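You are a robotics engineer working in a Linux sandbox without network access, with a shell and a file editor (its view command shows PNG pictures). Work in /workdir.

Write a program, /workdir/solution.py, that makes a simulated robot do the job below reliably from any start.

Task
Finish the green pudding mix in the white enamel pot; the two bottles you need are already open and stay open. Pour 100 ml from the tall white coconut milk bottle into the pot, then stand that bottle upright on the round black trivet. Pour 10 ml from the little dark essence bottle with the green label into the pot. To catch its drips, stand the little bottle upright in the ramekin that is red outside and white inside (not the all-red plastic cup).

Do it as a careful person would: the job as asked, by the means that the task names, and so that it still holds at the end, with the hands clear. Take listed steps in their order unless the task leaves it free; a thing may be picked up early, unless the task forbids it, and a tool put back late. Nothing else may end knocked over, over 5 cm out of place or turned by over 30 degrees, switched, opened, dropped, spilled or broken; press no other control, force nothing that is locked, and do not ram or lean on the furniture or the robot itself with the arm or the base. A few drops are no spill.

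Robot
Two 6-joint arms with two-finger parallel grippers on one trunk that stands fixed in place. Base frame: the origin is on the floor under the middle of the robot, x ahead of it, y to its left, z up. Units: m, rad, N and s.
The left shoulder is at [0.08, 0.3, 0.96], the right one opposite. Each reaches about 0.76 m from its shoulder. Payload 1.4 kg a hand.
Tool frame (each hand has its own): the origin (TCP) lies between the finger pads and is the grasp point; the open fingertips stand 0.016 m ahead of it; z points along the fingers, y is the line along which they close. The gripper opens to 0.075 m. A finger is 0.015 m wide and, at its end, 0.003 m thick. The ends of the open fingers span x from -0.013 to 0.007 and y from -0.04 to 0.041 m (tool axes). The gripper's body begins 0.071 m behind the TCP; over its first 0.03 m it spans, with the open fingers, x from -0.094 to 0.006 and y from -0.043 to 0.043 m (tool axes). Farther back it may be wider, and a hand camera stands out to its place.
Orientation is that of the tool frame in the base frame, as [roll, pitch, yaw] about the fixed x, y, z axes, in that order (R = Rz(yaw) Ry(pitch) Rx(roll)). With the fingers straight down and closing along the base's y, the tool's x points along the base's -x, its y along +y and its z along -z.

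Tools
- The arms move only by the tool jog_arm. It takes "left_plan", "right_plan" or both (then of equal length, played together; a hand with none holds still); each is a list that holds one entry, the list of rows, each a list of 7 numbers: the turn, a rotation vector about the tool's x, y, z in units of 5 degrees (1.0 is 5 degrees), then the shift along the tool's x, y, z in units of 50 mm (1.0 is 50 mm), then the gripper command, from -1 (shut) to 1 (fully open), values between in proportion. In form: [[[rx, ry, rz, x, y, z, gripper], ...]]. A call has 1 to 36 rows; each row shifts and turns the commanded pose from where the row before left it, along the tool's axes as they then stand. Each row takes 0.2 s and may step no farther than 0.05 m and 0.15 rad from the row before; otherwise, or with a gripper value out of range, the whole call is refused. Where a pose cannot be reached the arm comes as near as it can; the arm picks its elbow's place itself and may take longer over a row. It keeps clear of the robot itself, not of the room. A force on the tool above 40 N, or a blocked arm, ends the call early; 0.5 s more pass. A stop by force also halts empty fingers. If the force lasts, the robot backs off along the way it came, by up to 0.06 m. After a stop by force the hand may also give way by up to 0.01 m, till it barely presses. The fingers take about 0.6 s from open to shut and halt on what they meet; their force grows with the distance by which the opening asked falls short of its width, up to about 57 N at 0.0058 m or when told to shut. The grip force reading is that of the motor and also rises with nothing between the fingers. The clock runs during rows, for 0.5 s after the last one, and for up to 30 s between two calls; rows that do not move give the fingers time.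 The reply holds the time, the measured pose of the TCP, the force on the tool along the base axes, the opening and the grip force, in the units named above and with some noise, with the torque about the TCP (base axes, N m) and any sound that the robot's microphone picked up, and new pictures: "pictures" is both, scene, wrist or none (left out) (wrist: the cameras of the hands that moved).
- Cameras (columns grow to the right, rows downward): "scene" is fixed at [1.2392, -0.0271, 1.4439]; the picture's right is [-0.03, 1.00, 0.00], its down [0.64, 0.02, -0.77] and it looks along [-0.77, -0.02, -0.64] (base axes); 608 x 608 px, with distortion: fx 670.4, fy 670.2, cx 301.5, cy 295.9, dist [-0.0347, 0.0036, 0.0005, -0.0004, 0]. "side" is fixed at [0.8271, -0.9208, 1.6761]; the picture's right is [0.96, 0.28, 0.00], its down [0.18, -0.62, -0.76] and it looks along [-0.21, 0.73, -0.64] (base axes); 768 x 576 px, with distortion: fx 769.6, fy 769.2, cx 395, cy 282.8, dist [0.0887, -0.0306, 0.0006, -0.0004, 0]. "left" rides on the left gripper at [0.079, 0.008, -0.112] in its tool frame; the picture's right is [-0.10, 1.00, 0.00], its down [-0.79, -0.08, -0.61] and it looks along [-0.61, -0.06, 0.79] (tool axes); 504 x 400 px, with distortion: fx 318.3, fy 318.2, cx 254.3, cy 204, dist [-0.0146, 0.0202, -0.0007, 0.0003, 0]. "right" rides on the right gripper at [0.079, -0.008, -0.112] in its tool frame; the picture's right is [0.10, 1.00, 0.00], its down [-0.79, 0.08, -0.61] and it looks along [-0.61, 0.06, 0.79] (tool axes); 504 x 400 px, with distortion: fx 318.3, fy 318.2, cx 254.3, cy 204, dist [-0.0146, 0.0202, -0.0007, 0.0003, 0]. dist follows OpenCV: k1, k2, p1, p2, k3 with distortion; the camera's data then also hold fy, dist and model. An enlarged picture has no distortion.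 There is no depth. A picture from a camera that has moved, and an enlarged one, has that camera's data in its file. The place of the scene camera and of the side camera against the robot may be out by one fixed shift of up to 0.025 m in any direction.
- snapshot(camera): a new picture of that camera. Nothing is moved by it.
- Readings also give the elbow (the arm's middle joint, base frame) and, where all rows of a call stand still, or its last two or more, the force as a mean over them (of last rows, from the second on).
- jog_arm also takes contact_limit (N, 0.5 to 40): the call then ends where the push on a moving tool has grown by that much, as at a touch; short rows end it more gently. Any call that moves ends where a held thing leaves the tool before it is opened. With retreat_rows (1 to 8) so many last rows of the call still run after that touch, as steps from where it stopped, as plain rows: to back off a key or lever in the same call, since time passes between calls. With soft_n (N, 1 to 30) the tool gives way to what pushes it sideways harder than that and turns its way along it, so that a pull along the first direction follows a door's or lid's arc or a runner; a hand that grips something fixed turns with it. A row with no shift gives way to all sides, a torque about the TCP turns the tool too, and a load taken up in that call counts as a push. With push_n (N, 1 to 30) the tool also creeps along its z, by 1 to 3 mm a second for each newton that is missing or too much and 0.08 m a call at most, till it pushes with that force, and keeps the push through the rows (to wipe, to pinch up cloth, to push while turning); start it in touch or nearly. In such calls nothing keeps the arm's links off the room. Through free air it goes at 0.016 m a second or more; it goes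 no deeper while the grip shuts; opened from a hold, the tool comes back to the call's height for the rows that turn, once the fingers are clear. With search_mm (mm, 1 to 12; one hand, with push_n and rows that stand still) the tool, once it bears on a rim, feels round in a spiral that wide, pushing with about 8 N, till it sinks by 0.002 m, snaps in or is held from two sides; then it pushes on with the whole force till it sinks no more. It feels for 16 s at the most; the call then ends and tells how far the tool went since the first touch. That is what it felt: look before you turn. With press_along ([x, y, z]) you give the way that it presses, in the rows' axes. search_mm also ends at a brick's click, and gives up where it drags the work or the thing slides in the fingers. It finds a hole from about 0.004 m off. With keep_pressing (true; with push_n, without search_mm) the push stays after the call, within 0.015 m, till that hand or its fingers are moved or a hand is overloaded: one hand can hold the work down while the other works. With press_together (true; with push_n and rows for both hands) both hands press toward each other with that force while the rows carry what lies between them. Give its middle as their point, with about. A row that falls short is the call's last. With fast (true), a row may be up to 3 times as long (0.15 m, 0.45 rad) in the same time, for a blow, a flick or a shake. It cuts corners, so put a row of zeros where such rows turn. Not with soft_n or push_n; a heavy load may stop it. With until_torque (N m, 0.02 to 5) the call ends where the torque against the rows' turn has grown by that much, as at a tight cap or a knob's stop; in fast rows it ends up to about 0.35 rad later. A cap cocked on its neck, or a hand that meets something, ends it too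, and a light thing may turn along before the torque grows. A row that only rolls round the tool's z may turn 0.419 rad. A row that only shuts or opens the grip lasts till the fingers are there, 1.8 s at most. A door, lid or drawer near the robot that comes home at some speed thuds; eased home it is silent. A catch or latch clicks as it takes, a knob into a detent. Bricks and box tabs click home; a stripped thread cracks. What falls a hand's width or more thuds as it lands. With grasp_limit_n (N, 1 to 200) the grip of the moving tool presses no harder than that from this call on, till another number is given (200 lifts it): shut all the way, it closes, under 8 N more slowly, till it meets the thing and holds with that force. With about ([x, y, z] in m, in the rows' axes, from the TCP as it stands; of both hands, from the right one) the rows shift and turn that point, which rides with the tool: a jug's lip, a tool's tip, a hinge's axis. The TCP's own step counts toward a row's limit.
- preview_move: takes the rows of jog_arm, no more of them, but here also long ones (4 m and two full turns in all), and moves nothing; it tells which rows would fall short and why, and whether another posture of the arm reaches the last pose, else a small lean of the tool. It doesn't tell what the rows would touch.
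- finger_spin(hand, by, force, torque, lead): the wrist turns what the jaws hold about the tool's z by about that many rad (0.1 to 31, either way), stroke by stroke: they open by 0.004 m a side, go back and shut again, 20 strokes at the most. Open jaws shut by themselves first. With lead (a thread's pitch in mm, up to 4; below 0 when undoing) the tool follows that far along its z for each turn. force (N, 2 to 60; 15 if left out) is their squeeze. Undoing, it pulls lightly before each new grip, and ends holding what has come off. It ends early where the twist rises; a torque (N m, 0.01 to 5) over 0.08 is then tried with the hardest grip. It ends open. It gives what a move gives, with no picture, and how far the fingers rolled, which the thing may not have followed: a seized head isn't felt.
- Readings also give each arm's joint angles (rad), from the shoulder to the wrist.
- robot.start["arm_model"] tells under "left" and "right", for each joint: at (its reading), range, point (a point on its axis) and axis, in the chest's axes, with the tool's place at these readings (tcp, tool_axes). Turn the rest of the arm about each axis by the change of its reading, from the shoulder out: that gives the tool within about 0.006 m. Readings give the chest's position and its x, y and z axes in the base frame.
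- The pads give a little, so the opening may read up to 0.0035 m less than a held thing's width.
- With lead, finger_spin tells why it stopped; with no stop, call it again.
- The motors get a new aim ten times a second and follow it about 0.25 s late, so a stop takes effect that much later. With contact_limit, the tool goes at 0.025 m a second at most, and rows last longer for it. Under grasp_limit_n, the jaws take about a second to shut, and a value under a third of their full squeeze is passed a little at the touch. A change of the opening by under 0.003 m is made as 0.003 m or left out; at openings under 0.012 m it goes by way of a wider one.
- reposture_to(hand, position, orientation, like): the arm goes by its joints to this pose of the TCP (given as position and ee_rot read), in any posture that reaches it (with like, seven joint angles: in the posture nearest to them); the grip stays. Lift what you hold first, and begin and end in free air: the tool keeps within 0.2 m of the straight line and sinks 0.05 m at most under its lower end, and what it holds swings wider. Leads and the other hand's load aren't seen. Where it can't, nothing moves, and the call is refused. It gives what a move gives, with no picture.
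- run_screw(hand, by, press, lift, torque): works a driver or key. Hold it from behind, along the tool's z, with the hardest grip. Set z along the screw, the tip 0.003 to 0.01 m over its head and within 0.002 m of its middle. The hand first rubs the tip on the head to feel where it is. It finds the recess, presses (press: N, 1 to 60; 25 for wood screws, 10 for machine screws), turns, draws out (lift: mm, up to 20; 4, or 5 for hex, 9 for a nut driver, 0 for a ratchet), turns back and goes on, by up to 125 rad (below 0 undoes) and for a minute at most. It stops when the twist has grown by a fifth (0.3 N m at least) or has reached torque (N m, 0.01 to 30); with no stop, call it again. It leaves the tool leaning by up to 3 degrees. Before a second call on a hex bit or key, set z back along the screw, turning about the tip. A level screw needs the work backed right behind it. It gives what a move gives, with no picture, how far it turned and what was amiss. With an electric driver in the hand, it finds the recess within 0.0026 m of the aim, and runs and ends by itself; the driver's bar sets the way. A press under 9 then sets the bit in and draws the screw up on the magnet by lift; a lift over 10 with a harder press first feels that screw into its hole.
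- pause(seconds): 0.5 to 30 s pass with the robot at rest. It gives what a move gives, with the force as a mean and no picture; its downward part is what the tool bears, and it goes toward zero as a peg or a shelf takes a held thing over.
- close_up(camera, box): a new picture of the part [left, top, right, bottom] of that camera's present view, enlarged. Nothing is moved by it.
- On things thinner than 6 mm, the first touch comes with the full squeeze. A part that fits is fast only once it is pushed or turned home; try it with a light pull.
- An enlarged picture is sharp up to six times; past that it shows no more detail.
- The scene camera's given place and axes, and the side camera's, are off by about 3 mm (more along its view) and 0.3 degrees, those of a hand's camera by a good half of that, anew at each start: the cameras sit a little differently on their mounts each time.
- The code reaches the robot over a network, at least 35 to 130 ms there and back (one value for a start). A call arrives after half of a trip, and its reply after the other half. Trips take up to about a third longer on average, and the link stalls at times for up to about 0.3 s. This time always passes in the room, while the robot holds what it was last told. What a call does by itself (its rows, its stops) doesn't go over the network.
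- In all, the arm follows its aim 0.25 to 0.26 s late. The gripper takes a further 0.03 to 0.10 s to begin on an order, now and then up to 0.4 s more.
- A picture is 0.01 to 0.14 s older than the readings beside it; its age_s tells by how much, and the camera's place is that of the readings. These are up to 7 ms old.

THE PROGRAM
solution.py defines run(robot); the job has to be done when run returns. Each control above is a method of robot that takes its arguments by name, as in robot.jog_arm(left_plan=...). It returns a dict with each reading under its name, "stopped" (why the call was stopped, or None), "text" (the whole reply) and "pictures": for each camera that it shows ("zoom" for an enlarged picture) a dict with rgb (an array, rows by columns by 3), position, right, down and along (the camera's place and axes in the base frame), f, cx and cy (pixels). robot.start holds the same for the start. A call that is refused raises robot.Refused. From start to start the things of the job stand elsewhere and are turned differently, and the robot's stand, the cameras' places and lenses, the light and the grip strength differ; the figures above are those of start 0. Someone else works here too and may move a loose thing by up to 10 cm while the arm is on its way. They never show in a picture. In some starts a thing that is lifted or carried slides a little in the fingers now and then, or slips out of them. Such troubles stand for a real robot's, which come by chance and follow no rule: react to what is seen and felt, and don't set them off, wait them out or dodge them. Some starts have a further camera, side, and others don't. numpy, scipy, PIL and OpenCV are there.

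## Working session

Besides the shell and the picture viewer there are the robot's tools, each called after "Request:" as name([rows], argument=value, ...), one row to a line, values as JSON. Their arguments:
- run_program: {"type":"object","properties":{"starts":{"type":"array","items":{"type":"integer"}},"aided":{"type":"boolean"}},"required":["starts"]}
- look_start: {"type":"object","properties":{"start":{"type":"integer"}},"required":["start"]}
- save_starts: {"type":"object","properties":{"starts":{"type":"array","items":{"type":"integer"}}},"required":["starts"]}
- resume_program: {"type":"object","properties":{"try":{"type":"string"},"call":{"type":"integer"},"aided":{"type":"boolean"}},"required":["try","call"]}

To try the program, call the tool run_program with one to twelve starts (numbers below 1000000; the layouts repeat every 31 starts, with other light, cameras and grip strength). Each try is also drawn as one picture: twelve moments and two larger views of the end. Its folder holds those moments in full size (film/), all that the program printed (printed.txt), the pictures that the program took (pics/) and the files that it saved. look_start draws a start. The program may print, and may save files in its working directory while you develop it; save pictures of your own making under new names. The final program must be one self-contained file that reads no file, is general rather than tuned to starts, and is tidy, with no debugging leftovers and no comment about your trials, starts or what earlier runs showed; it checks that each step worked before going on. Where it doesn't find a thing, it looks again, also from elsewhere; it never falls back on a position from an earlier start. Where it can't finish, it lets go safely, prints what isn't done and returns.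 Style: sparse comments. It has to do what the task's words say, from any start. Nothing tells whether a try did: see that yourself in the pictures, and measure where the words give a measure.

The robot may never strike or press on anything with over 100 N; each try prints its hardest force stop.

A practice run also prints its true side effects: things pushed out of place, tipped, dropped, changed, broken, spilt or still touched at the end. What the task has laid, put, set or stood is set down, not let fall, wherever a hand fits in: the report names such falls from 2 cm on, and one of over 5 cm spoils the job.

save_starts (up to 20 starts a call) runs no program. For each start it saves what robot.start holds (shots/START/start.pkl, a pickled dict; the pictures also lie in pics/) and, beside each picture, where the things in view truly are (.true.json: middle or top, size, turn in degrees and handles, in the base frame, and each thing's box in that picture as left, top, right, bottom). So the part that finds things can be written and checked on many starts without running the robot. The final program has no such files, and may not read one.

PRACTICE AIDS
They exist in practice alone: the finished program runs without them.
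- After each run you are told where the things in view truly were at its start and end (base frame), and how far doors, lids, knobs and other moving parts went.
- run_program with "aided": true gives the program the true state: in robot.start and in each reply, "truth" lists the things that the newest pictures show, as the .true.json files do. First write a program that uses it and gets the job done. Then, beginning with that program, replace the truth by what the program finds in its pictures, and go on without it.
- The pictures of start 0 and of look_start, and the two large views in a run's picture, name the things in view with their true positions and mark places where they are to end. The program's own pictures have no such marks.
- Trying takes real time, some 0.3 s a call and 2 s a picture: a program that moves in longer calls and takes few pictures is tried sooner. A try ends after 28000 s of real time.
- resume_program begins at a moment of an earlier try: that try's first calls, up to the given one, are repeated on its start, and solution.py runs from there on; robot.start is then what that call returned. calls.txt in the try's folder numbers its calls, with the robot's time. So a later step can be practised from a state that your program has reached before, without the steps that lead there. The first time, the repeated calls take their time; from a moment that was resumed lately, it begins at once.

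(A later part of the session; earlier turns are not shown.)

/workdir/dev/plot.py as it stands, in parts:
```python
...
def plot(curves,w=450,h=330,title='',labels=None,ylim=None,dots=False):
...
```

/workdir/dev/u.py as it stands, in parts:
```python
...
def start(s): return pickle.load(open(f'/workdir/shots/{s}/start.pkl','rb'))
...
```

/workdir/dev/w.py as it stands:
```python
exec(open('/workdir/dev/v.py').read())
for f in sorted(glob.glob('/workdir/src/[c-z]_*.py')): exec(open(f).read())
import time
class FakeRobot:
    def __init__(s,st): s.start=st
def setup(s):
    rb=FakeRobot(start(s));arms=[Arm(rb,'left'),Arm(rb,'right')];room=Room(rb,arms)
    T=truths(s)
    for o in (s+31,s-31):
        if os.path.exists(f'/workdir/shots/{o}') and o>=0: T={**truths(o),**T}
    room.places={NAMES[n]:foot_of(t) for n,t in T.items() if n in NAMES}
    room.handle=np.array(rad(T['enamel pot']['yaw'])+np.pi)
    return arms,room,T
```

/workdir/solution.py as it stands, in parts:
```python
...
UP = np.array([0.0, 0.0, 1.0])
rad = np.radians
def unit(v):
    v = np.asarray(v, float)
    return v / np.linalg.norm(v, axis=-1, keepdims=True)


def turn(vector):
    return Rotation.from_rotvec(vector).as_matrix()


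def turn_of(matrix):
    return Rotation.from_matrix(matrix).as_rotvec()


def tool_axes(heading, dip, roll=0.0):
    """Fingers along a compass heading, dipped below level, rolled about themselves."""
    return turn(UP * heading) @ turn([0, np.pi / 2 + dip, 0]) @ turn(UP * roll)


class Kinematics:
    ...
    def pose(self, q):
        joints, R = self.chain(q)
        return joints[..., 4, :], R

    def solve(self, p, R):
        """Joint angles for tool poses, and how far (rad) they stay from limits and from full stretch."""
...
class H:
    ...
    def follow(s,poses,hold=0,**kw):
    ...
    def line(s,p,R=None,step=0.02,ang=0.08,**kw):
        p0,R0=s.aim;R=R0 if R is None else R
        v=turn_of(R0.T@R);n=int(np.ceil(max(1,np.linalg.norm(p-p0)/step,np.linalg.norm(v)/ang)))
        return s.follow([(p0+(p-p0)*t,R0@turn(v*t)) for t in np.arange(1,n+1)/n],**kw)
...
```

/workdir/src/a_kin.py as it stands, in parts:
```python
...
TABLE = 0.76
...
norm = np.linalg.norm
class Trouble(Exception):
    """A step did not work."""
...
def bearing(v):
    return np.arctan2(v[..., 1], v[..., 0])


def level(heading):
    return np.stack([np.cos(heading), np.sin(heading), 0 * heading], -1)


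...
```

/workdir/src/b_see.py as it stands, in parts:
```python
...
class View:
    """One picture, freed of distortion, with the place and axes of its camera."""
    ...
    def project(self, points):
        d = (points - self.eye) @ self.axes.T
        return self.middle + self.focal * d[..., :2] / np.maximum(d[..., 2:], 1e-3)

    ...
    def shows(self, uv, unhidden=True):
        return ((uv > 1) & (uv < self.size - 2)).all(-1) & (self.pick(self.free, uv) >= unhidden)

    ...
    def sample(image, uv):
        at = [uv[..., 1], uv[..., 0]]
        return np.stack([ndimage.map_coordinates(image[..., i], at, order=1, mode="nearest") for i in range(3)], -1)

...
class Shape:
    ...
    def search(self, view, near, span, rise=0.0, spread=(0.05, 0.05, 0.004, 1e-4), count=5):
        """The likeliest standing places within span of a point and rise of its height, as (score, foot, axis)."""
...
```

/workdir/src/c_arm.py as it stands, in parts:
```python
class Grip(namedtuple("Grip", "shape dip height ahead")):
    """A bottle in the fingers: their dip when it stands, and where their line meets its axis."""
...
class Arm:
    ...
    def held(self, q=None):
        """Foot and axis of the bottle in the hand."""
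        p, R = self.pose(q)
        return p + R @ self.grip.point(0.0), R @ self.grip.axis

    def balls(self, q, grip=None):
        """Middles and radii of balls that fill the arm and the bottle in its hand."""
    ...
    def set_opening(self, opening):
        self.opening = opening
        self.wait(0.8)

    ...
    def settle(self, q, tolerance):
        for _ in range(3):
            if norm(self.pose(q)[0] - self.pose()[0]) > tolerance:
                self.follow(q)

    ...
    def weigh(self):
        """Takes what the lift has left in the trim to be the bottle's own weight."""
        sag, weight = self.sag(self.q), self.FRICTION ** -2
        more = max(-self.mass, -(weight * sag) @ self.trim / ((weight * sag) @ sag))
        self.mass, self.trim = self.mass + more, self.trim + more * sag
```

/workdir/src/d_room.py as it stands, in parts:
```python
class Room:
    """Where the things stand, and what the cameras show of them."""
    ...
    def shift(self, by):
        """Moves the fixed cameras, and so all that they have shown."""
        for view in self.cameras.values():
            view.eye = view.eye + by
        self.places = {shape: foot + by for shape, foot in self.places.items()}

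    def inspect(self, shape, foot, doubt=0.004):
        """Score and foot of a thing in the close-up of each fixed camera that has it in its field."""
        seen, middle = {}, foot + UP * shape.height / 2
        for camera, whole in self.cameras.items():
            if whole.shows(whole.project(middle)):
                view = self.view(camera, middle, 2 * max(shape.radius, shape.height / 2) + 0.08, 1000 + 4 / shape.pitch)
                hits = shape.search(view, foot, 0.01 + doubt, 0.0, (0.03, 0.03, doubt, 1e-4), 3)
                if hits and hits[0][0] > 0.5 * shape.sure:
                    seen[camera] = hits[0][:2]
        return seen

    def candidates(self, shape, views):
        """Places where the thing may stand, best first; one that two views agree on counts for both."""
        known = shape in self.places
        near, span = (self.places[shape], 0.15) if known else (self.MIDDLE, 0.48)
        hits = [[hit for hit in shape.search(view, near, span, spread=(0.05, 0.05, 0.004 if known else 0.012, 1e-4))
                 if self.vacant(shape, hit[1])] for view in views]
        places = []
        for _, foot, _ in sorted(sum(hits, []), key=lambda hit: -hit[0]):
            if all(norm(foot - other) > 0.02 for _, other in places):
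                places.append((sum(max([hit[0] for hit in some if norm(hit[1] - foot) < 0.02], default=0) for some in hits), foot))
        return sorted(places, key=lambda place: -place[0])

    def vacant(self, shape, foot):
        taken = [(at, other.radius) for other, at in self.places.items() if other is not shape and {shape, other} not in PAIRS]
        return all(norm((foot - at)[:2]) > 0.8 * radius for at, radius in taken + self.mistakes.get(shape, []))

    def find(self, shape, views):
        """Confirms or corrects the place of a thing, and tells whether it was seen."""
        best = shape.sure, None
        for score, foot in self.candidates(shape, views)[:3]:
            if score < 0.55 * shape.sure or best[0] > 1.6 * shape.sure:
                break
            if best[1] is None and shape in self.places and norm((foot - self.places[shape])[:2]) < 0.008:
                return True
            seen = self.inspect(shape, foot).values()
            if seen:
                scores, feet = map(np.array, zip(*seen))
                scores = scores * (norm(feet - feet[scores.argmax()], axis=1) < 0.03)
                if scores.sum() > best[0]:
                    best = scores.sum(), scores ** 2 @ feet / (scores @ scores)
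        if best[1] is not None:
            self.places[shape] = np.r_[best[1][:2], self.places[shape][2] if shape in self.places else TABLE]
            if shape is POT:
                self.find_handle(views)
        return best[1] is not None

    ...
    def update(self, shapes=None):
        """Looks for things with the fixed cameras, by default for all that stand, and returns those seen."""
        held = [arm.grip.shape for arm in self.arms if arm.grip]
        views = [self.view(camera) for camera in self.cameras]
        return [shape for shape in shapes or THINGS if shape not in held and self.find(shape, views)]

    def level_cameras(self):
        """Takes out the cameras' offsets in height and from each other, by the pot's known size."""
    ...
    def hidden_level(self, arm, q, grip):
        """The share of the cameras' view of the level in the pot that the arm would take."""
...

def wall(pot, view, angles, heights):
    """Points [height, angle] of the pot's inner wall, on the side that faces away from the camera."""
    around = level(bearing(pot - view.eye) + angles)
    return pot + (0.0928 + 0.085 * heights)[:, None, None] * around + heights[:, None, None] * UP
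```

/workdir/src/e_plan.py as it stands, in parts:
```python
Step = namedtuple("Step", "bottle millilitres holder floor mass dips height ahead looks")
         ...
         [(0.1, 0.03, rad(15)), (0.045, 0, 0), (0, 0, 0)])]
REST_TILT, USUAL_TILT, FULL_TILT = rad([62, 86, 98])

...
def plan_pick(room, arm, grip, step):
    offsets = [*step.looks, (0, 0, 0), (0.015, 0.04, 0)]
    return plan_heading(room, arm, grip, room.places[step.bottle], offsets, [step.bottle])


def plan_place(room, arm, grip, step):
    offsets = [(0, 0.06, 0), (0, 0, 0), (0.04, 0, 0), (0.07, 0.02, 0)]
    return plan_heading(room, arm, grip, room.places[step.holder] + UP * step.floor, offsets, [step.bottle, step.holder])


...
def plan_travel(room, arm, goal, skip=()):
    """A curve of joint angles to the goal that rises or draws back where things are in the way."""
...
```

```bash
cd /workdir
cat > src/f_gauge.py <<'E'


class Window:
    """A stretch of the pot's far wall, watched in close-ups of one camera."""

    PITCH = 0.0001
    HEIGHTS = np.arange(0.03, 0.066, PITCH)
    SECTOR = 16

    def __init__(self, room, camera, angle):
        self.room, self.camera = room, camera
        angles = angle + rad(np.arange(-24, 24, 0.25))
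        self.points = wall(room.places[POT], room.cameras[camera], angles, self.HEIGHTS).swapaxes(0, 1)
        self.heights, self.doubts = self.edge()

    def edge(self):
        """For each sector the height at which the green of the mix gives way to the enamel, and its doubt."""
        view = self.room.view(self.camera, self.points.mean((0, 1)), 0.085)
        uv = view.project(self.points)
        sectors = (-1, self.SECTOR, len(self.HEIGHTS))
        colours = view.sample(view.log, uv).reshape(*sectors, 3)
        usable = (view.shows(uv).reshape(sectors) & (colours.max(-1) < np.log(265))).all(1)
        slopes = ndimage.gaussian_filter1d((colours[..., 2] - colours[..., 1]).mean(1), 5, 1, order=1)
        slopes = slopes * ndimage.minimum_filter1d(usable, 41, 1, mode="constant")
        rows = 1 + slopes[:, 1:-1].argmax(1)
        a, b, c = (slopes[np.arange(len(rows)), rows + i] for i in (-1, 0, 1))
        noise = np.median(np.abs(slopes[slopes != 0])) + 1e-4 if slopes.any() else np.inf
        heights = self.HEIGHTS[rows] + self.PITCH * (c - a) / (2 * (2 * b - a - c) + 1e-12)
        return heights, np.where(np.minimum(a, c) > 4 * noise, 0.0005 * noise / np.maximum(b, 1e-9), np.inf)


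class Gauge:
    """Measures what has come into the pot by how far the edge of the mix has climbed its far wall."""

    ML_PER_METRE = 1e6 * np.pi * 0.0967 ** 2

    def __init__(self, room):
        windows = [Window(room, camera, angle) for camera in room.cameras for angle in rad([-46, 0, 46])]
        self.windows = [window for window in windows if np.isfinite(window.doubts).sum() > 2]

    def read(self):
        """Millilitres added since the gauge was set, and their doubt."""
        amounts, weights = [], []
        for window in self.windows:
            heights, doubts = window.edge()
            amounts += list((heights - window.heights) * self.ML_PER_METRE)
            weights += list(1 / (0.25 + (doubts ** 2 + window.doubts ** 2) * self.ML_PER_METRE ** 2))
        amounts, weights = np.array(amounts), np.array(weights)
        if (weights > 0).sum() < 4:
            return 0.0, np.inf
        amount = weighted_median(amounts, weights)
        scatter = 0.3 + 1.5 * weighted_median(np.abs(amounts - amount), weights)
        for _ in range(4):
            trust = weights / (1 + ((amounts - amount) / (2 * scatter)) ** 2) ** 2
            amount = np.average(amounts, weights=trust)
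        return amount, scatter * norm(trust) / trust.sum()


def weighted_median(values, weights):
    order = np.argsort(values)
    return values[order[np.searchsorted(np.cumsum(weights[order]), weights.sum() / 2)]]
E
python - <<'E'
s=open('/workdir/src/e_plan.py').read()
a=s.index('Step = ');b=s.index('REST_TILT, ')
s=s[:a]+'''class Step(namedtuple("Step", "bottle millilitres margin holder floor mass dips height ahead looks capacity flow")):
    """One bottle's part of the job.

    Looks are offsets (back, up, dip) from the grasp. Capacity gives the millilitres that stay in the bottle
    at each tilt; what is over that runs out at flow times its square a second.
    """

    def excess(self, wanted, seconds):
        """How much has to stand above the lip for the wanted amount to run out in that time."""
        return (wanted + np.sqrt(wanted ** 2 + 4 * wanted / (self.flow * seconds))) / 2

    def holds(self, tilt):
        return np.interp(tilt, TILTS, self.capacity)

    def tilt_for(self, content):
        return np.interp(content, self.capacity[::-1], TILTS[::-1])


TILTS = rad([60, 70, 75, 80, 85, 90, 95, 100])
STEPS = [
    Step(MILK, 100, 2.5, TRIVET, floor=0.018, mass=0.3, dips=rad([15, 10, 20, 5, 25]), height=0.115, ahead=0.003,
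         looks=[(0.16, 0.03, rad(27)), (0.085, 0, 0), (0.052, 0, 0)],
         capacity=[502, 454, 403, 313, 208, 107, 28, 0], flow=0.006),
    Step(ESSENCE, 10, 0.5, RAMEKIN, floor=0.011, mass=0.06, dips=rad([30, 34, 38, 44]), height=0.046, ahead=0.008,
         looks=[(0.1, 0.03, rad(15)), (0.045, 0, 0), (0, 0, 0)],
         capacity=[52, 44, 37, 28, 18, 9, 2, 0], flow=0.11)]
'''+s[b:]
open('/workdir/src/e_plan.py','w').write(s)
E
cat > src/g_job.py <<'E'


class Sightings:
    """A standing thing as one hand's camera sees it from several poses; these also show how the hand is truly turned."""

    def __init__(self, arm, shape, foot):
        self.arm, self.shape, self.foot, self.seen = arm, shape, foot, []
        self.stand = foot[2]

    def look(self, span, rise):
        arm, shape = self.arm, self.shape
        view = arm.look()
        hits = shape.search(view, self.foot, span, rise, (0.03, 0.03, 0.02, 0.03 if self.seen else 0.08))
        if not hits or hits[0][0] < 0.22:
            return False
        _, foot, axis = hits[0]
        p, R = arm.pose()
        middle = foot + axis * shape.height / 2
        ray, far = unit(middle - view.eye), norm(middle - view.eye)
        across = unit(np.cross(ray, axis))
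        frame = np.array([across, np.cross(ray, across), ray])
        weights = 1 / (0.0005 + far * np.array([0.006, 0.012, 0.03]))
        self.seen.append((p, arm.kin.pose(arm.q)[1], (middle - p) @ R, axis @ R, weights[:, None] * frame, frame))
        fit = optimize.least_squares(self.misfit, np.r_[turn_of(arm.bias), middle], loss="soft_l1", x_scale=0.01)
        arm.bias = turn(fit.x[:3])
        self.foot = p + arm.pose()[1] @ self.seen[-1][2] - UP * shape.height / 2
        return True

    def misfit(self, x):
        bias, middle = turn(x[:3]), x[3:]
        errors = [x[:3] / 0.05, [(middle[2] - self.shape.height / 2 - self.stand) / 0.006]]
        for p, R, point, axis, weighted, frame in self.seen:
            errors += [weighted @ (p + R @ bias @ point - middle), frame @ (R @ bias @ axis - UP) / [0.015, 0.06, 0.06]]
        return np.concatenate(errors)


class Cook:
    def __init__(self, robot):
        self.arms = [Arm(robot, "left"), Arm(robot, "right")]
        self.room = Room(robot, self.arms)
        self.poured = {step.bottle: 0.0 for step in STEPS}
        self.stood = []

    def travel(self, arm, q, tolerance=1.0):
        skip = [arm.grip.shape] if arm.grip else []
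        arm.follow(plan_travel(self.room, arm, q, skip)[1:])
        arm.settle(q, tolerance)

    def park(self, arm):
        heading = np.sign(arm.kin.base[1]) * rad(40)
        p = arm.kin.base + 0.29 * level(heading) + 0.09 * UP
        if norm(arm.pose()[0] - p) > 0.04:
            self.travel(arm, arm.solve(p, tool_axes(heading, arm.grip.dip if arm.grip else rad(45)))[0])

    def survey(self):
        for arm in self.arms:
            self.park(arm)
        self.locate(POT)
        self.room.level_cameras()
        self.room.update()

    def locate(self, shape):
        """Where a thing stands now. If it doesn't show, the arms get out of the way, and then look themselves."""
        room = self.room
        if shape not in room.update([shape]):
            for arm in self.arms:
                self.park(arm)
            if not room.update([shape]):
                room.places.pop(shape, None)
                if not room.update([shape]) and not any(self.scan(arm, shape) for arm in self.arms if not arm.grip):
                    raise Trouble("the %s is nowhere to be seen" % shape.name)
        return room.places[shape]

    def scan(self, arm, shape):
        """Looks over the table with a hand's camera."""
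        room = self.room
        for out, dip in ((0.36, 58), (0.32, 85)):
            for heading in -np.sign(arm.kin.base[1]) * rad([15, 55]):
                self.travel(arm, arm.solve(arm.kin.base + out * level(heading) + 0.07 * UP, tool_axes(heading, rad(dip)))[0])
                hits = shape.search(arm.look(), room.MIDDLE, 0.45, 0.0, (0.05, 0.05, 0.04, 0.05))
                for score, foot, _ in hits[:1]:
                    sightings = Sightings(arm, shape, np.r_[foot[:2], TABLE])
                    if score > shape.sure and room.vacant(shape, foot) and sightings.look(0.07, 0.04):
                        room.places[shape] = np.r_[sightings.foot[:2], TABLE]
                        self.park(arm)
                        return True
        self.park(arm)
        return False

    def choose(self, step):
        """The arm and the grip that suit taking, pouring and leaving the bottle best."""
        options = []
        for arm in self.arms:
            for dip in step.dips:
                grip = Grip(step.bottle, dip, step.height, step.ahead)
                cost = abs(dip - step.dips[0]) + 2 * plan_pick(self.room, arm, grip, step)[1] + plan_place(self.room, arm, grip, step)[1]
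                if cost < 6:
                    options.append((cost + plan_pour(self.room, arm, grip)[2], arm, grip))
        if not options:
            raise Trouble("no arm can get at the %s" % step.bottle.name)
        return min(options, key=lambda option: option[0])[1:]

    def pick(self, step):
        for _ in range(6):
            for shape in (step.holder, step.bottle):
                self.locate(shape)
            arm, grip = self.choose(step)
            for other in self.arms:
                if other is not arm:
                    self.park(other)
            if self.grasp(arm, grip, step):
                p, R = arm.pose()
                for lift in (0.04, 0.075):
                    arm.line(p + lift * (UP - 0.3 * level(bearing(p - arm.kin.base))), R, pace=0.5, mass=arm.mass or step.mass)
                    arm.weigh()
                return arm
        raise Trouble("the %s could not be grasped" % step.bottle.name)

    def grasp(self, arm, grip, step):
        """Closes in on the bottle, looking again at each stage, and shuts the fingers on it."""
        room, bottle = self.room, step.bottle
        planned, heading = room.places[bottle], plan_pick(room, arm, grip, step)[0]
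        self.travel(arm, arm.solve(*grip.pose(planned, heading, *step.looks[0]))[0])
        in_sight = bottle in room.update()
        if norm(room.places[bottle] - planned) > 0.015:
            return False
        sightings = Sightings(arm, bottle, planned)
        if not sightings.look(0.06, 0.03):
            room.mistakes.setdefault(bottle, []).append((room.places.pop(bottle), 0.03))
            return False
        offset = (sightings.foot - room.places[bottle]) * [1, 1, 0]
        if in_sight or norm(offset) < 0.03:
            room.shift(offset)
        room.places[bottle] = np.r_[sightings.foot[:2], planned[2]]
        heading = plan_pick(room, arm, grip, step)[0]
        for tries, look in enumerate(step.looks[1:] + 2 * step.looks[-1:]):
            p, R = grip.pose(sightings.foot, heading, *look)
            if tries >= len(step.looks) - 1 and abs((p - arm.pose()[0]) @ R[:, 1]) < 0.002:
                break
            arm.line(p, R, 0.003, pace=0.7)
            if not sightings.look(0.012, 0.008):
                self.back_off(arm)
                return False
        arm.line(*grip.pose(sightings.foot, heading), 0.004, pace=0.4)
        arm.set_opening(0.0)
        if abs(arm.width + 0.002 - 2 * bottle.radius) > 0.005:
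            arm.set_opening(arm.OPEN)
            self.back_off(arm)
            return False
        p, R = arm.pose()
        dip = np.arcsin(-R[2, 2])
        ahead = (sightings.foot - p) @ level(bearing(R[:, 2])) / np.cos(dip)
        arm.grip = Grip(bottle, dip, p[2] - ahead * np.sin(dip) - sightings.foot[2], ahead)
        return True

    def back_off(self, arm):
        p, R = arm.pose()
        arm.line(p - 0.045 * R[:, 2], pace=0.4)
        arm.line(p - 0.08 * R[:, 2] + 0.025 * UP)

    def pour(self, arm, step):
        room = self.room
        for _ in range(4):
            pot = self.locate(POT)
            rest, way, cost = plan_pour(room, arm, arm.grip)
            if cost > 3:
                raise Trouble("the pot is out of reach")
            self.travel(arm, rest, 0.006)
            if POT in room.update([POT]) and norm(room.places[POT] - pot) < 0.01:
                return self.dose(arm, step, way)
        raise Trouble("the pot is not where it was seen")

    def roll_to(self, arm, way, tilt, **how):
        """Rolls the wrist alone until the bottle has this tilt, and returns the tilt that it then has."""
        path = arm.q + np.outer(way * np.linspace(0.3, 2.05, 50) - arm.q[5], np.eye(6)[5])
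        q = arm.q.copy()
        q[5] = np.interp(tilt, np.maximum.accumulate(np.arccos(arm.held(path)[1][:, 2])), path[:, 5])
        arm.follow(q, **how)
        return np.arccos(arm.held()[1][2])

    def dose(self, arm, step, way):
        """Pours in short goes, each a share of what is missing, and reads the level after each has settled."""
        bottle, hold = step.bottle, 2.0
        self.roll_to(arm, way, REST_TILT + rad(6))
        self.roll_to(arm, way, REST_TILT)
        gauge, before = Gauge(self.room), self.poured[bottle]
        content = step.holds(REST_TILT)
        for _ in range(16):
            missing = step.millilitres - self.poured[bottle]
            if missing < step.margin:
                return
            wanted = missing if missing < 0.2 * step.millilitres else min(0.7 * missing, 0.4 * step.millilitres)
            tilt = self.roll_to(arm, way, step.tilt_for(content - step.excess(wanted, hold + 1)), pace=0.7, wait=hold)
            self.roll_to(arm, way, REST_TILT, wait=3.0)
            amount, doubt = gauge.read()
            if doubt > 0.1 * step.millilitres:
                raise Trouble("the level in the pot can't be read")
            gain = max(before + amount - self.poured[bottle], 0.0)
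            content = step.holds(tilt) + step.excess(gain + doubt, hold + 1) - gain
            self.poured[bottle] = before + amount
        raise Trouble("no more runs out of the %s" % bottle.name)

    def place(self, arm, step):
        room = self.room
        for _ in range(5):
            foot = self.locate(step.holder) + UP * step.floor
            heading, cost = plan_place(room, arm, arm.grip, step)
            if cost > 3:
                raise Trouble("the %s is out of reach" % step.holder.name)
            self.travel(arm, arm.solve(*arm.grip.pose(foot, heading, up=0.06))[0], 0.005)
            room.update([step.holder])
            if norm((room.places[step.holder] - foot)[:2]) < 0.008 and self.set_down(arm, foot, heading):
                return
        raise Trouble("the %s does not go down at the %s" % (step.bottle.name, step.holder.name))

    def set_down(self, arm, foot, heading):
        """Lowers the bottle till it stands and lets go; comes up again if it meets something too soon."""
        grip, mass = arm.grip, arm.mass
        arm.line(*grip.pose(foot, heading, up=0.015), pace=0.5, free=False)
        for depth in (0.016, 0.032):
            arm.line(*grip.pose(foot, heading, up=-depth), pace=0.25, mass=0.0, free=False)
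            high = arm.held()[0][2] - foot[2]
            if high > 0.008 - depth:
                break
        if high > 0.024:
            arm.line(*grip.pose(foot, heading, up=0.07), mass=mass)
            return False
        self.room.places[grip.shape] = np.r_[arm.held()[0][:2], foot[2]]
        arm.way, arm.grip = np.zeros(6), None
        arm.follow(arm.q, free=False)
        arm.set_opening(min(arm.OPEN, 2 * grip.shape.radius + 0.016))
        self.back_off(arm)
        arm.opening = arm.OPEN
        return True

    def do(self, step):
        room = self.room
        for _ in range(5):
            try:
                arm = self.pick(step)
                if step.millilitres - self.poured[step.bottle] >= step.margin:
                    self.pour(arm, step)
                self.place(arm, step)
            except Slipped:
                for arm in self.arms:
                    if arm.opening == 0:
                        arm.set_opening(arm.OPEN)
                        self.back_off(arm)
                continue
            self.park(arm)
            room.update([step.holder, step.bottle])
            if norm((room.places[step.bottle] - room.places[step.holder])[:2]) < step.holder.radius - 0.8 * step.bottle.radius:
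                self.stood.append(step.bottle)
                return
        raise Trouble("the %s keeps getting away" % step.bottle.name)


def run(robot):
    cook = Cook(robot)
    try:
        cook.survey()
        for step in STEPS:
            cook.do(step)
    except (Trouble, robot.Refused) as trouble:
        print("Not finished:", trouble)
E
cat > dev/wrap.py <<'E'


# ---- practice logging ----
import time as _time, traceback as _tb
np.set_printoptions(precision=3, suppress=True, linewidth=200)
_LOG=open('log.txt','w');_T={};_S={'t':0,'n':0,'pic':0}
_NAMES={'coconut milk bottle':MILK,'pandan essence bottle':ESSENCE,'enamel pot':POT,'ramekin':RAMEKIN,'trivet':TRIVET,'fluted pudding mould':MOULD}
def _log(*a): print('[%d %.0fs p%d]'%(_S['n'],_S['t'],_S['pic']),*a,file=_LOG,flush=True)
def _note(r):
    _S['t']=r.get('time_s',_S['t']);_S['pic']+=len(r.get('pictures') or {})
    for t in r.get('truth') or []:
        if t['name'] in _NAMES and 'centre' in t: _T[_NAMES[t['name']]]=t
def _foot(sh):
    t=_T.get(sh)
    if not t: return np.full(3,np.nan)
    p=np.array(t['centre'],float);p[2]=t['foot_top_z'][0]
    return p+(0.024*level(np.array(rad(t['yaw']))) if sh is POT else 0)
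mm=lambda v:(np.asarray(v)*1000).round(1)
class _Robot:
    def __init__(s,r): s.r=r;s.start=r.start;s.Refused=r.Refused;_note(r.start)
    def __getattr__(s,n):
        def f(**k):
            r=getattr(s.r,n)(**k);_S['n']+=1;_note(r)
            odd=[l for l in r['text'].split('\n') if any(w in l for w in('reach','sound','hear','short','thud','near as'))]
            if r.get('stopped') or odd: _log('!!',r.get('stopped'),odd)
            return r
        return f
def _wrap(cls,name,after):
    f=getattr(cls,name)
    def g(s,*a,**k):
        r=f(s,*a,**k)
        try: after(s,r,*a,**k)
        except Exception: _log(_tb.format_exc())
        return r
    setattr(cls,name,g)
_wrap(Room,'find',lambda s,r,sh,v:_log('find',sh.name,r,*((s.places[sh],'err',mm(s.places[sh]-_foot(sh))) if sh in s.places else ()),*(('handle',np.degrees(s.handle).round(),(_T[POT]['yaw']+180)%360) if sh is POT and POT in _T and s.handle is not None else ())))
_wrap(Room,'candidates',lambda s,r,sh,v:_log('  cand',sh.name,[('%.2f'%c[0],*c[1][:2].round(3).tolist()) for c in r[:3]]))
_wrap(Room,'inspect',lambda s,r,sh,*a:_log('  inspect',sh.name,{c:('%.2f'%h[0],mm(h[1]-_foot(sh)).tolist()) for c,h in r.items()}))
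_wrap(Room,'shift',lambda s,r,by:_log('shift',mm(by)))
_wrap(Cook,'choose',lambda s,r,st:_log('choose',r[0].side,np.degrees(r[1].dip).round()))
def _fol(s,r,path,*a,**k):
    g=np.atleast_2d(path)[-1];_log('  follow',s.side[0],k,'p',s.pose()[0],'err',mm(s.pose()[0]-s.pose(g)[0]),'dq',mm(s.q-g),'trim',mm(s.trim),'q3 %.2f'%s.q[2])
_wrap(Arm,'follow',_fol)
_wrap(Arm,'weigh',lambda s,r:_log('weigh %.3f'%s.mass,mm(s.trim)))
_wrap(Arm,'set_opening',lambda s,r,o:_log('opening',o,s.width))
def _look(s,r,*a):
    p,R=s.arm.pose();_log('look',s.shape.name,r,'score %.2f'%_S.get('score',0),'tool',mm((s.foot+UP*.0-p)@R),'err',mm(s.foot-_foot(s.shape)),'bias',np.degrees(turn_of(s.arm.bias)).round(1))
_wrap(Sightings,'look',_look)
_wrap(Shape,'search',lambda s,r,*a,**k:_S.update(score=r[0][0] if r else 0))
def _held(c,tag):
    for arm in c.arms:
        if arm.grip:
            v=c.room.view('scene');sh=arm.grip.shape;t=_T.get(sh);f,a=arm.held()
            if t: _log('held',tag,sh.name,'centre err(tool)',mm((np.array(t['centre'])-f-a*sh.height/2)@arm.pose()[1]),'tilt',t['tilt'],np.degrees(np.arccos(a[2])).round(1),'w',arm.width)
def _grasp(s,r,arm,grip,st):
    _log('grasp',r,arm.grip and (np.degrees(arm.grip.dip).round(1),mm(arm.grip[2:])));_held(s,'grasp')
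_wrap(Cook,'grasp',_grasp)
_wrap(Cook,'pick',lambda s,r,st:_held(s,'lifted'))
_wrap(Cook,'roll_to',lambda s,r,arm,way,tilt,**k:_log('roll %.1f -> %.2f'%(np.degrees(tilt),np.degrees(r))) if tilt>REST_TILT+.11 else None)
_wrap(Cook,'dose',lambda s,r,*a:_held(s,'poured'))
_wrap(Cook,'set_down',lambda s,r,arm,foot,h:_log('set_down',r))
_wrap(Window,'edge',lambda s,r:(_log('  window',s.camera,np.isfinite(r[1]).sum(),mm(np.median(r[0])),mm(np.median(r[1])*30)),_W.append((_S['pic'],s.camera,s.points[::8,::40],s.room.cameras[s.camera].eye.copy(),s.room.places[POT].copy(),[a.balls(a.q,a.grip) for a in s.room.arms],_S.get('go',0)))))
_W=[]
def _read(s,r): _log('GAUGE %.2f +- %.2f'%r);_S['go']=_S.get('go',0)+1
_wrap(Gauge,'read',_read)
_wrap(Gauge,'__init__',lambda s,r,room:(_log('GAUGE set',len(s.windows)),_S.update(go=_S.get('go',0)+1)))
_plan_pour=plan_pour
def plan_pour(room,arm,grip):
    r=_plan_pour(room,arm,grip)
    if arm.grip: _log('pour plan',r[0],r[1],'cost %.2f hidden %.2f'%(r[2],room.hidden_level(arm,r[0],grip)),'mouth',mm(arm.held(r[0])[0]+arm.held(r[0])[1]*grip.shape.height-room.places[POT]))
    return r
_run=run;_cook=[]
_wrap(Cook,'__init__',lambda s,r,rb:_cook.append(s))
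def run(robot):
    import pickle
    try: _run(_Robot(robot))
    except Exception: print(_tb.format_exc()[-700:]);_log(_tb.format_exc())
    pickle.dump(_W,open('windows.pkl','wb'))
    print('poured',[round(float(v),1) for v in _cook[0].poured.values()],'stood',len(_cook[0].stood),'t',_S['t'],'pics',_S['pic'])
E
cat > dev/build.sh <<'E'
#!/bin/bash
cd /workdir; cat src/[a-z]_*.py > solution.py; [ "$1" = dev ] && cat dev/wrap.py >> solution.py; [ -n "$2" ] && cat $2 >> solution.py; python -c "import ast;ast.parse(open('solution.py').read())"; wc -l solution.py
E
chmod +x dev/build.sh; dev/build.sh dev
cat > dev/fake.py <<'E'
# dry run: ideal kinematic robot, start pictures only; checks for python errors
exec(open('/workdir/dev/u.py').read())
os.makedirs('/tmp/fk',exist_ok=True);os.chdir('/tmp/fk')
exec(open('/workdir/solution.py').read())
class Fake:
    class Refused(Exception): pass
    def __init__(s,n):
        s.start=start(n);s.t=0;s.P={k:(np.array(s.start[k+'_position']),Rotation.from_euler('xyz',s.start[k+'_ee_rot']).as_matrix()) for k in('left','right')};s.w={'left':.075,'right':.075}
    def jog_arm(s,pictures=None,**k):
        (key,plan),=k.items();side=key[:-5];p,R=s.P[side];assert len(plan[0])<=36
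        for r in np.array(plan[0]):
            assert norm(r[:3])*rad(5)<=.15 and norm(r[3:6])<=1 and abs(r[6])<=1
            p=p+R@r[3:6]*.05;R=R@turn(r[:3]*rad(5));s.t+=.2
        s.P[side]=p,R;s.t+=.5;w=max((r[6]+1)/2*.075,.065 if len(_cook[0].stood)==0 else .034)
        arm=[a for a in _cook[0].arms if a.side==side][0];q=arm.kin.solve(p,R)[0];p,R=arm.kin.pose(q+arm.mass*arm.sag(q)-arm.FRICTION*arm.way)
        return {side+'_position':p,side+'_ee_rot':Rotation.from_matrix(R).as_euler('xyz'),side+'_width':w,'time_s':s.t,'stopped':None,'text':'','pictures':{side:s.start['pictures'][side]} if pictures else {}}
    def snapshot(s,camera): return {'pictures':{camera:s.start['pictures'][camera]},'text':''}
    def close_up(s,camera,box):
        c=dict(s.start['pictures'][camera]);v=View(c);k=608/(box[2]-box[0]);c.pop('dist');c.pop('fy')
        c.update(rgb=cv2.resize(v.rgb[box[1]:box[3],box[0]:box[2]],(608,608),interpolation=cv2.INTER_CUBIC).clip(0,255),f=c['f']*k,cx=(c['cx']+.5-box[0])*k-.5,cy=(c['cy']+.5-box[1])*k-.5)
        return {'pictures':{'zoom':c},'text':''}
Sightings.look=lambda s,*a:True
def rd(s):
    _S['a']=_S.get('a',0)+.25;return _S['a']*(100 if not _cook[0].stood else 10),.1
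def ini(s,room): _S['a']=0
Gauge.read=rd;Gauge.__init__=ini
for n in map(int,sys.argv[1:]):
    _cook.clear();print(n,end=' ');run(Fake(n))
E
time python dev/fake.py 0 2; head -70 /tmp/fk/log.txt | cut -c1-200
```

```text
1168 solution.py
0 Not finished: the milk bottle keeps getting away
poured [100.0, 0.0] stood 0 t 200.299999999998 pics 128
2 Not finished: the milk bottle keeps getting away
poured [100.0, 0.0] stood 0 t 204.2999999999978 pics 267
[1 3s p4]   follow l {} p [0.282 0.486 1.05 ] err [-0.  0. -0.] dq [-0. -0.  0.  0.  0. -0.] trim [ 0.  0.  0. -0. -0.  0.] q3 2.05
[2 7s p4]   follow r {} p [ 0.282 -0.486  1.05 ] err [ 0. -0. -0.] dq [ 0.  0.  0. -0.  0.  0.] trim [-0. -0. -0.  0.  0. -0.] q3 2.05
[4 7s p6]   cand pot [('1.47', 0.754, 0.075), ('0.14', 0.627, 0.389), ('0.13', 0.94, 0.189)]
[6 7s p8]   inspect pot {'scene': ('0.77', [nan, nan, nan]), 'side': ('0.60', [nan, nan, nan])}
[6 7s p8] find pot True [0.752 0.076 0.76 ] err [nan nan nan]
[8 7s p10]   inspect pot {'scene': ('0.77', [nan, nan, nan]), 'side': ('0.60', [nan, nan, nan])}
[10 7s p12]   cand pot [('1.46', 0.751, 0.076), ('0.11', 0.802, 0.11), ('0.07', 0.847, 0.234)]
[10 7s p12] find pot True [0.752 0.076 0.76 ] err [nan nan nan]
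[10 7s p12]   cand milk bottle [('1.44', 0.723, -0.123), ('0.17', 0.725, -0.164), ('0.16', 0.66, -0.14)]
[12 7s p14]   inspect milk bottle {'scene': ('0.73', [nan, nan, nan]), 'side': ('0.69', [nan, nan, nan])}
[12 7s p14] find milk bottle True [ 0.722 -0.126  0.76 ] err [nan nan nan]
[12 7s p14]   cand ramekin [('1.72', 0.489, -0.009), ('0.13', 0.917, 0.088), ('0.12', 0.892, 0.113)]
[14 7s p16]   inspect ramekin {'scene': ('0.82', [nan, nan, nan]), 'side': ('0.80', [nan, nan, nan])}
[14 7s p16] find ramekin True [ 0.487 -0.01   0.76 ] err [nan nan nan]
[14 7s p16]   cand trivet [('1.27', 0.643, -0.285), ('0.19', 0.12, 0.396), ('0.18', 0.082, 0.322)]
[16 7s p18]   inspect trivet {'scene': ('0.43', [nan, nan, nan]), 'side': ('0.61', [nan, nan, nan])}
[16 7s p18] find trivet True [ 0.643 -0.285  0.76 ] err [nan nan nan]
[16 7s p18]   cand mould [('1.20', 0.444, 0.328), ('0.25', 0.417, 0.37), ('0.16', 0.614, 0.407)]
[18 7s p20]   inspect mould {'scene': ('0.17', [nan, nan, nan])}
[20 7s p22]   inspect mould {}
[21 7s p23]   inspect mould {}
[21 7s p23] find mould False
[21 7s p23]   cand essence bottle [('1.12', 0.387, 0.162), ('0.41', 0.23, -0.061), ('0.30', 0.4, 0.13)]
[23 7s p25]   inspect essence bottle {'scene': ('0.38', [nan, nan, nan]), 'side': ('0.56', [nan, nan, nan])}
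[23 7s p25] find essence bottle True [0.385 0.16  0.76 ] err [nan nan nan]
[25 7s p27]   cand trivet [('1.28', 0.644, -0.285), ('0.10', 0.791, -0.231), ('0.10', 0.574, -0.337)]
[25 7s p27] find trivet True [ 0.643 -0.285  0.76 ] err [nan nan nan]
[27 7s p29]   cand milk bottle [('1.45', 0.719, -0.125), ('0.15', 0.666, -0.138), ('0.14', 0.622, -0.084)]
[27 7s p29] find milk bottle True [ 0.722 -0.126  0.76 ] err [nan nan nan]
[27 7s p29] choose right 10.0
[28 11s p29]   follow r {} p [ 0.596 -0.159  1.003] err [-0. -0.  0.] dq [-0. -0. -0.  0.  0. -0.] trim [ 0.  0.  0. -0. -0. -0.] q3 1.41
[30 11s p31]   cand pot [('1.45', 0.751, 0.076), ('0.11', 0.802, 0.11), ('0.08', 0.625, 0.164)]
[30 11s p31] find pot True [0.752 0.076 0.76 ] err [nan nan nan]
[30 11s p31]   cand milk bottle [('1.45', 0.721, -0.123), ('0.15', 0.666, -0.138), ('0.14', 0.622, -0.084)]
[30 11s p31] find milk bottle True [ 0.722 -0.126  0.76 ] err [nan nan nan]
[30 11s p31]   cand ramekin [('1.65', 0.489, -0.013), ('0.17', 0.528, 0.126), ('0.13', 0.498, 0.022)]
[30 11s p31] find ramekin True [ 0.487 -0.01   0.76 ] err [nan nan nan]
[30 11s p31]   cand trivet [('1.28', 0.644, -0.285), ('0.10', 0.791, -0.231), ('0.10', 0.574, -0.337)]
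[30 11s p31] find trivet True [ 0.643 -0.285  0.76 ] err [nan nan nan]
[30 11s p31]   cand mould [('1.04', 0.444, 0.328), ('0.25', 0.417, 0.37), ('0.16', 0.394, 0.35)]
[32 11s p33]   inspect mould {'scene': ('0.17', [nan, nan, nan]), 'side': ('0.37', [nan, nan, nan])}
[32 11s p33] find mould True [0.439 0.328 0.76 ] err [nan nan nan]
[32 11s p33]   cand essence bottle [('0.50', 0.39, 0.155), ('0.14', 0.37, 0.159), ('0.09', 0.506, 0.024)]
[32 11s p33] find essence bottle True [0.385 0.16  0.76 ] err [nan nan nan]
[32 11s p33] shift [0. 0. 0.]
[33 13s p33]   follow r {'pace': 0.7} p [ 0.638 -0.148  0.89 ] err [-0. -0. -0.] dq [ 0.  0.  0. -0. -0. -0.] trim [ 0. -0. -0.  0. -0. -0.] q3 1.90
[34 15s p33]   follow r {'pace': 0.7} p [ 0.669 -0.14   0.885] err [0. 0. 0.] dq [-0.  0. -0.  0. -0.  0.] trim [ 0. -0.  0.  0.  0. -0.] q3 1.72
[35 17s p33]   follow r {'pace': 0.4} p [ 0.719 -0.127  0.876] err [ 0. -0.  0.] dq [-0.  0.  0. -0.  0.  0.] trim [ 0. -0.  0.  0.  0. -0.] q3 1.40
[36 18s p33] opening 0.0 0.065
[36 18s p33] grasp True (np.float64(10.0), array([115.,   3.]))
[38 19s p34]   follow r {'pace': 0.5, 'mass': 0.3} p [ 0.707 -0.13   0.914] err [-0.4 -0.1 -1.3] dq [ 0.   0.4  0.6  3.5  0.  -0.2] trim [-0.  -0.4 -0.6 -3.5 -0.   0.2] q3 1.47
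[38 19s p34] weigh 0.315 [-0.   0.8  0.2 -0.2 -0.   0.2]
[39 21s p34]   follow r {'pace': 0.5, 'mass': np.float64(0.3145327435581246)} p [ 0.697 -0.133  0.949] err [-0.5 -0.1 -1.9] dq [ 0.   1.2  0.8  3.6 -0.  -0. ] trim [-0.  -0.4 -0.7 -3.8 -0.   0.2] q3 1
[39 21s p34] weigh 0.330 [-0.   0.9  0.2 -0.2 -0.   0.2]
[42 21s p37]   cand pot [('1.46', 0.751, 0.076), ('0.11', 0.802, 0.11), ('0.11', 0.72, 0.127)]
[42 21s p37] find pot True [0.752 0.076 0.76 ] err [nan nan nan]
[42 21s p37] pour plan [ 0.551  1.348  0.63  -0.294  1.451  1.079] 1.0 cost 0.30 hidden 0.00 mouth [-37.9   8.8 208.2]
[43 25s p37]   follow r {} p [0.674 0.146 0.928] err [-0.6  0.3 -1.4] dq [-0.   1.1  0.5  1.6 -3.7 -0.2] trim [ 0.  -0.3 -0.3 -1.8 -0.   0.4] q3 0.63
[45 25s p39]   cand pot [('1.44', 0.751, 0.076), ('0.11', 0.802, 0.11), ('0.07', 0.847, 0.234)]
[45 25s p39] find pot True [0.752 0.076 0.76 ] err [nan nan nan]
[46 26s p39]   follow r {} p [0.672 0.149 0.932] err [-0.5  0.4  0.1] dq [-0.  -0.  -0.  -0.3 -4.   0. ] trim [ 0.  -0.2 -0.3 -1.6 -0.   0.4] q3 0.63
[47 28s p39]   follow r {} p [0.672 0.147 0.928] err [-0.5  0.4 -0.1] dq [ 0.   0.   0.   0.3 -3.9  0.1] trim [ 0.  -0.3 -0.3 -1.9 -0.   0.2] q3 0.63
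[48 31s p39]   follow r {'pace': 0.7, 'wait': 2.0} p [0.671 0.151 0.936] err [-0.5  0.4  0.3] dq [ 0.  -0.1 -0.1 -0.6 -4.2 -0.1] trim [-0.  -0.2 -0.2 -1.3 -0.   0.3] q3 0.63
[48 31s p39] roll 73.2 -> 73.24
[49 35s p39]   follow r {'wait': 3.0} p [0.671 0.148 0.928] err [-0.6  0.4 -0.2] dq [-0.   0.1  0.1  0.6 -3.9  0.1] trim [ 0.  -0.3 -0.3 -1.9 -0.   0.2] q3 0.63
[50 39s p39]   follow r {'pace': 0.7, 'wait': 2.0} p [0.669 0.152 0.939] err [-0.6  0.5  0.3] dq [ 0.  -0.1 -0.1 -0.8 -4.3 -0.1] trim [ 0.  -0.2 -0.2 -1.1 -0.   0.3] q3 0.63
[50 39s p39] roll 76.5 -> 76.49
[51 43s p39]   follow r {'wait': 3.0} p [0.67  0.149 0.928] err [-0.6  0.4 -0.3] dq [ 0.   0.1  0.1  0.8 -3.9  0.1] trim [ 0.  -0.3 -0.3 -1.9 -0.   0.2] q3 0.63
[52 47s p39]   follow r {'pace': 0.7, 'wait': 2.0} p [0.668 0.153 0.941] err [-0.6  0.5  0.4] dq [-0.  -0.1 -0.1 -0.9 -4.3 -0.1] trim [ 0.  -0.1 -0.2 -0.9 -0.   0.3] q3 0.63
[52 47s p39] roll 78.6 -> 78.62
real	1m2.825s
user	0m59.851s
sys	0m4.560s
```

```bash
cd /workdir && python - <<'E'
s=open('src/d_room.py').read()
s=s.replace("2 * max(shape.radius, shape.height / 2) + 0.08","2.6 * max(shape.radius, shape.height / 2) + 0.06")
s=s.replace('''            seen = self.inspect(shape, foot).values()
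            if seen:
                scores, feet = map(np.array, zip(*seen))
                scores = scores * (norm(feet - feet[scores.argmax()], axis=1) < 0.03)
                if scores.sum() > best[0]:
                    best = scores.sum(), scores ** 2 @ feet / (scores @ scores)
''','''            if score < 2.2 * shape.sure:
                score, foot = agree([[hit] for hit in self.inspect(shape, foot).values()], foot)
            if score > best[0]:
                best = score, foot
''')
s=s.replace('''                places.append((sum(max([hit[0] for hit in some if norm(hit[1] - foot) < 0.02], default=0) for some in hits), foot))
''','''                places.append(agree(hits, foot))
''')
s=s.replace('''def wall(''','''def agree(hits, foot):
    """The summed score and the mean foot of each view's best hit near a foot."""
    near = [[hit for hit in some if norm(hit[1] - foot) < 0.025] for some in hits]
    scores, feet = np.array([(1e-6, *foot)] + [(some[0][0], *some[0][1]) for some in near if some]).T[[0]][0], None
    return scores, feet


def wall(''')
s=s.replace('''    near = [[hit for hit in some if norm(hit[1] - foot) < 0.025] for some in hits]
    scores, feet = np.array([(1e-6, *foot)] + [(some[0][0], *some[0][1]) for some in near if some]).T[[0]][0], None
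    return scores, feet
''','''    near = [[hit for hit in some if norm(hit[1] - foot) < 0.025][:1] for some in hits]
    scores, feet = map(np.array, zip((1e-6, foot), *(hit[:2] for hit in sum(near, []))))
    return scores.sum(), np.average(feet, 0, scores ** 2)
''')
open('src/d_room.py','w').write(s)
s=open('src/g_job.py').read()
s=s.replace('''        content = step.holds(REST_TILT)
''','''        content, mass = step.holds(REST_TILT), arm.mass
''')
s=s.replace('''            tilt = self.roll_to(arm, way, step.tilt_for(content - step.excess(wanted, hold + 1)), pace=0.7, wait=hold)
''','''            tilt = step.tilt_for(content - step.excess(wanted, hold + 1))
            tilt = self.roll_to(arm, way, tilt, pace=0.7, wait=hold, mass=max(0, mass - (self.poured[bottle] - before) / 1000))
''')
open('src/g_job.py','w').write(s)
E
dev/build.sh dev; python dev/fake.py 3
```

```text
1174 solution.py
3 Not finished: the milk bottle keeps getting away
poured [100.0, 0.0] stood 0 t 201.6999999999979 pics 95
```

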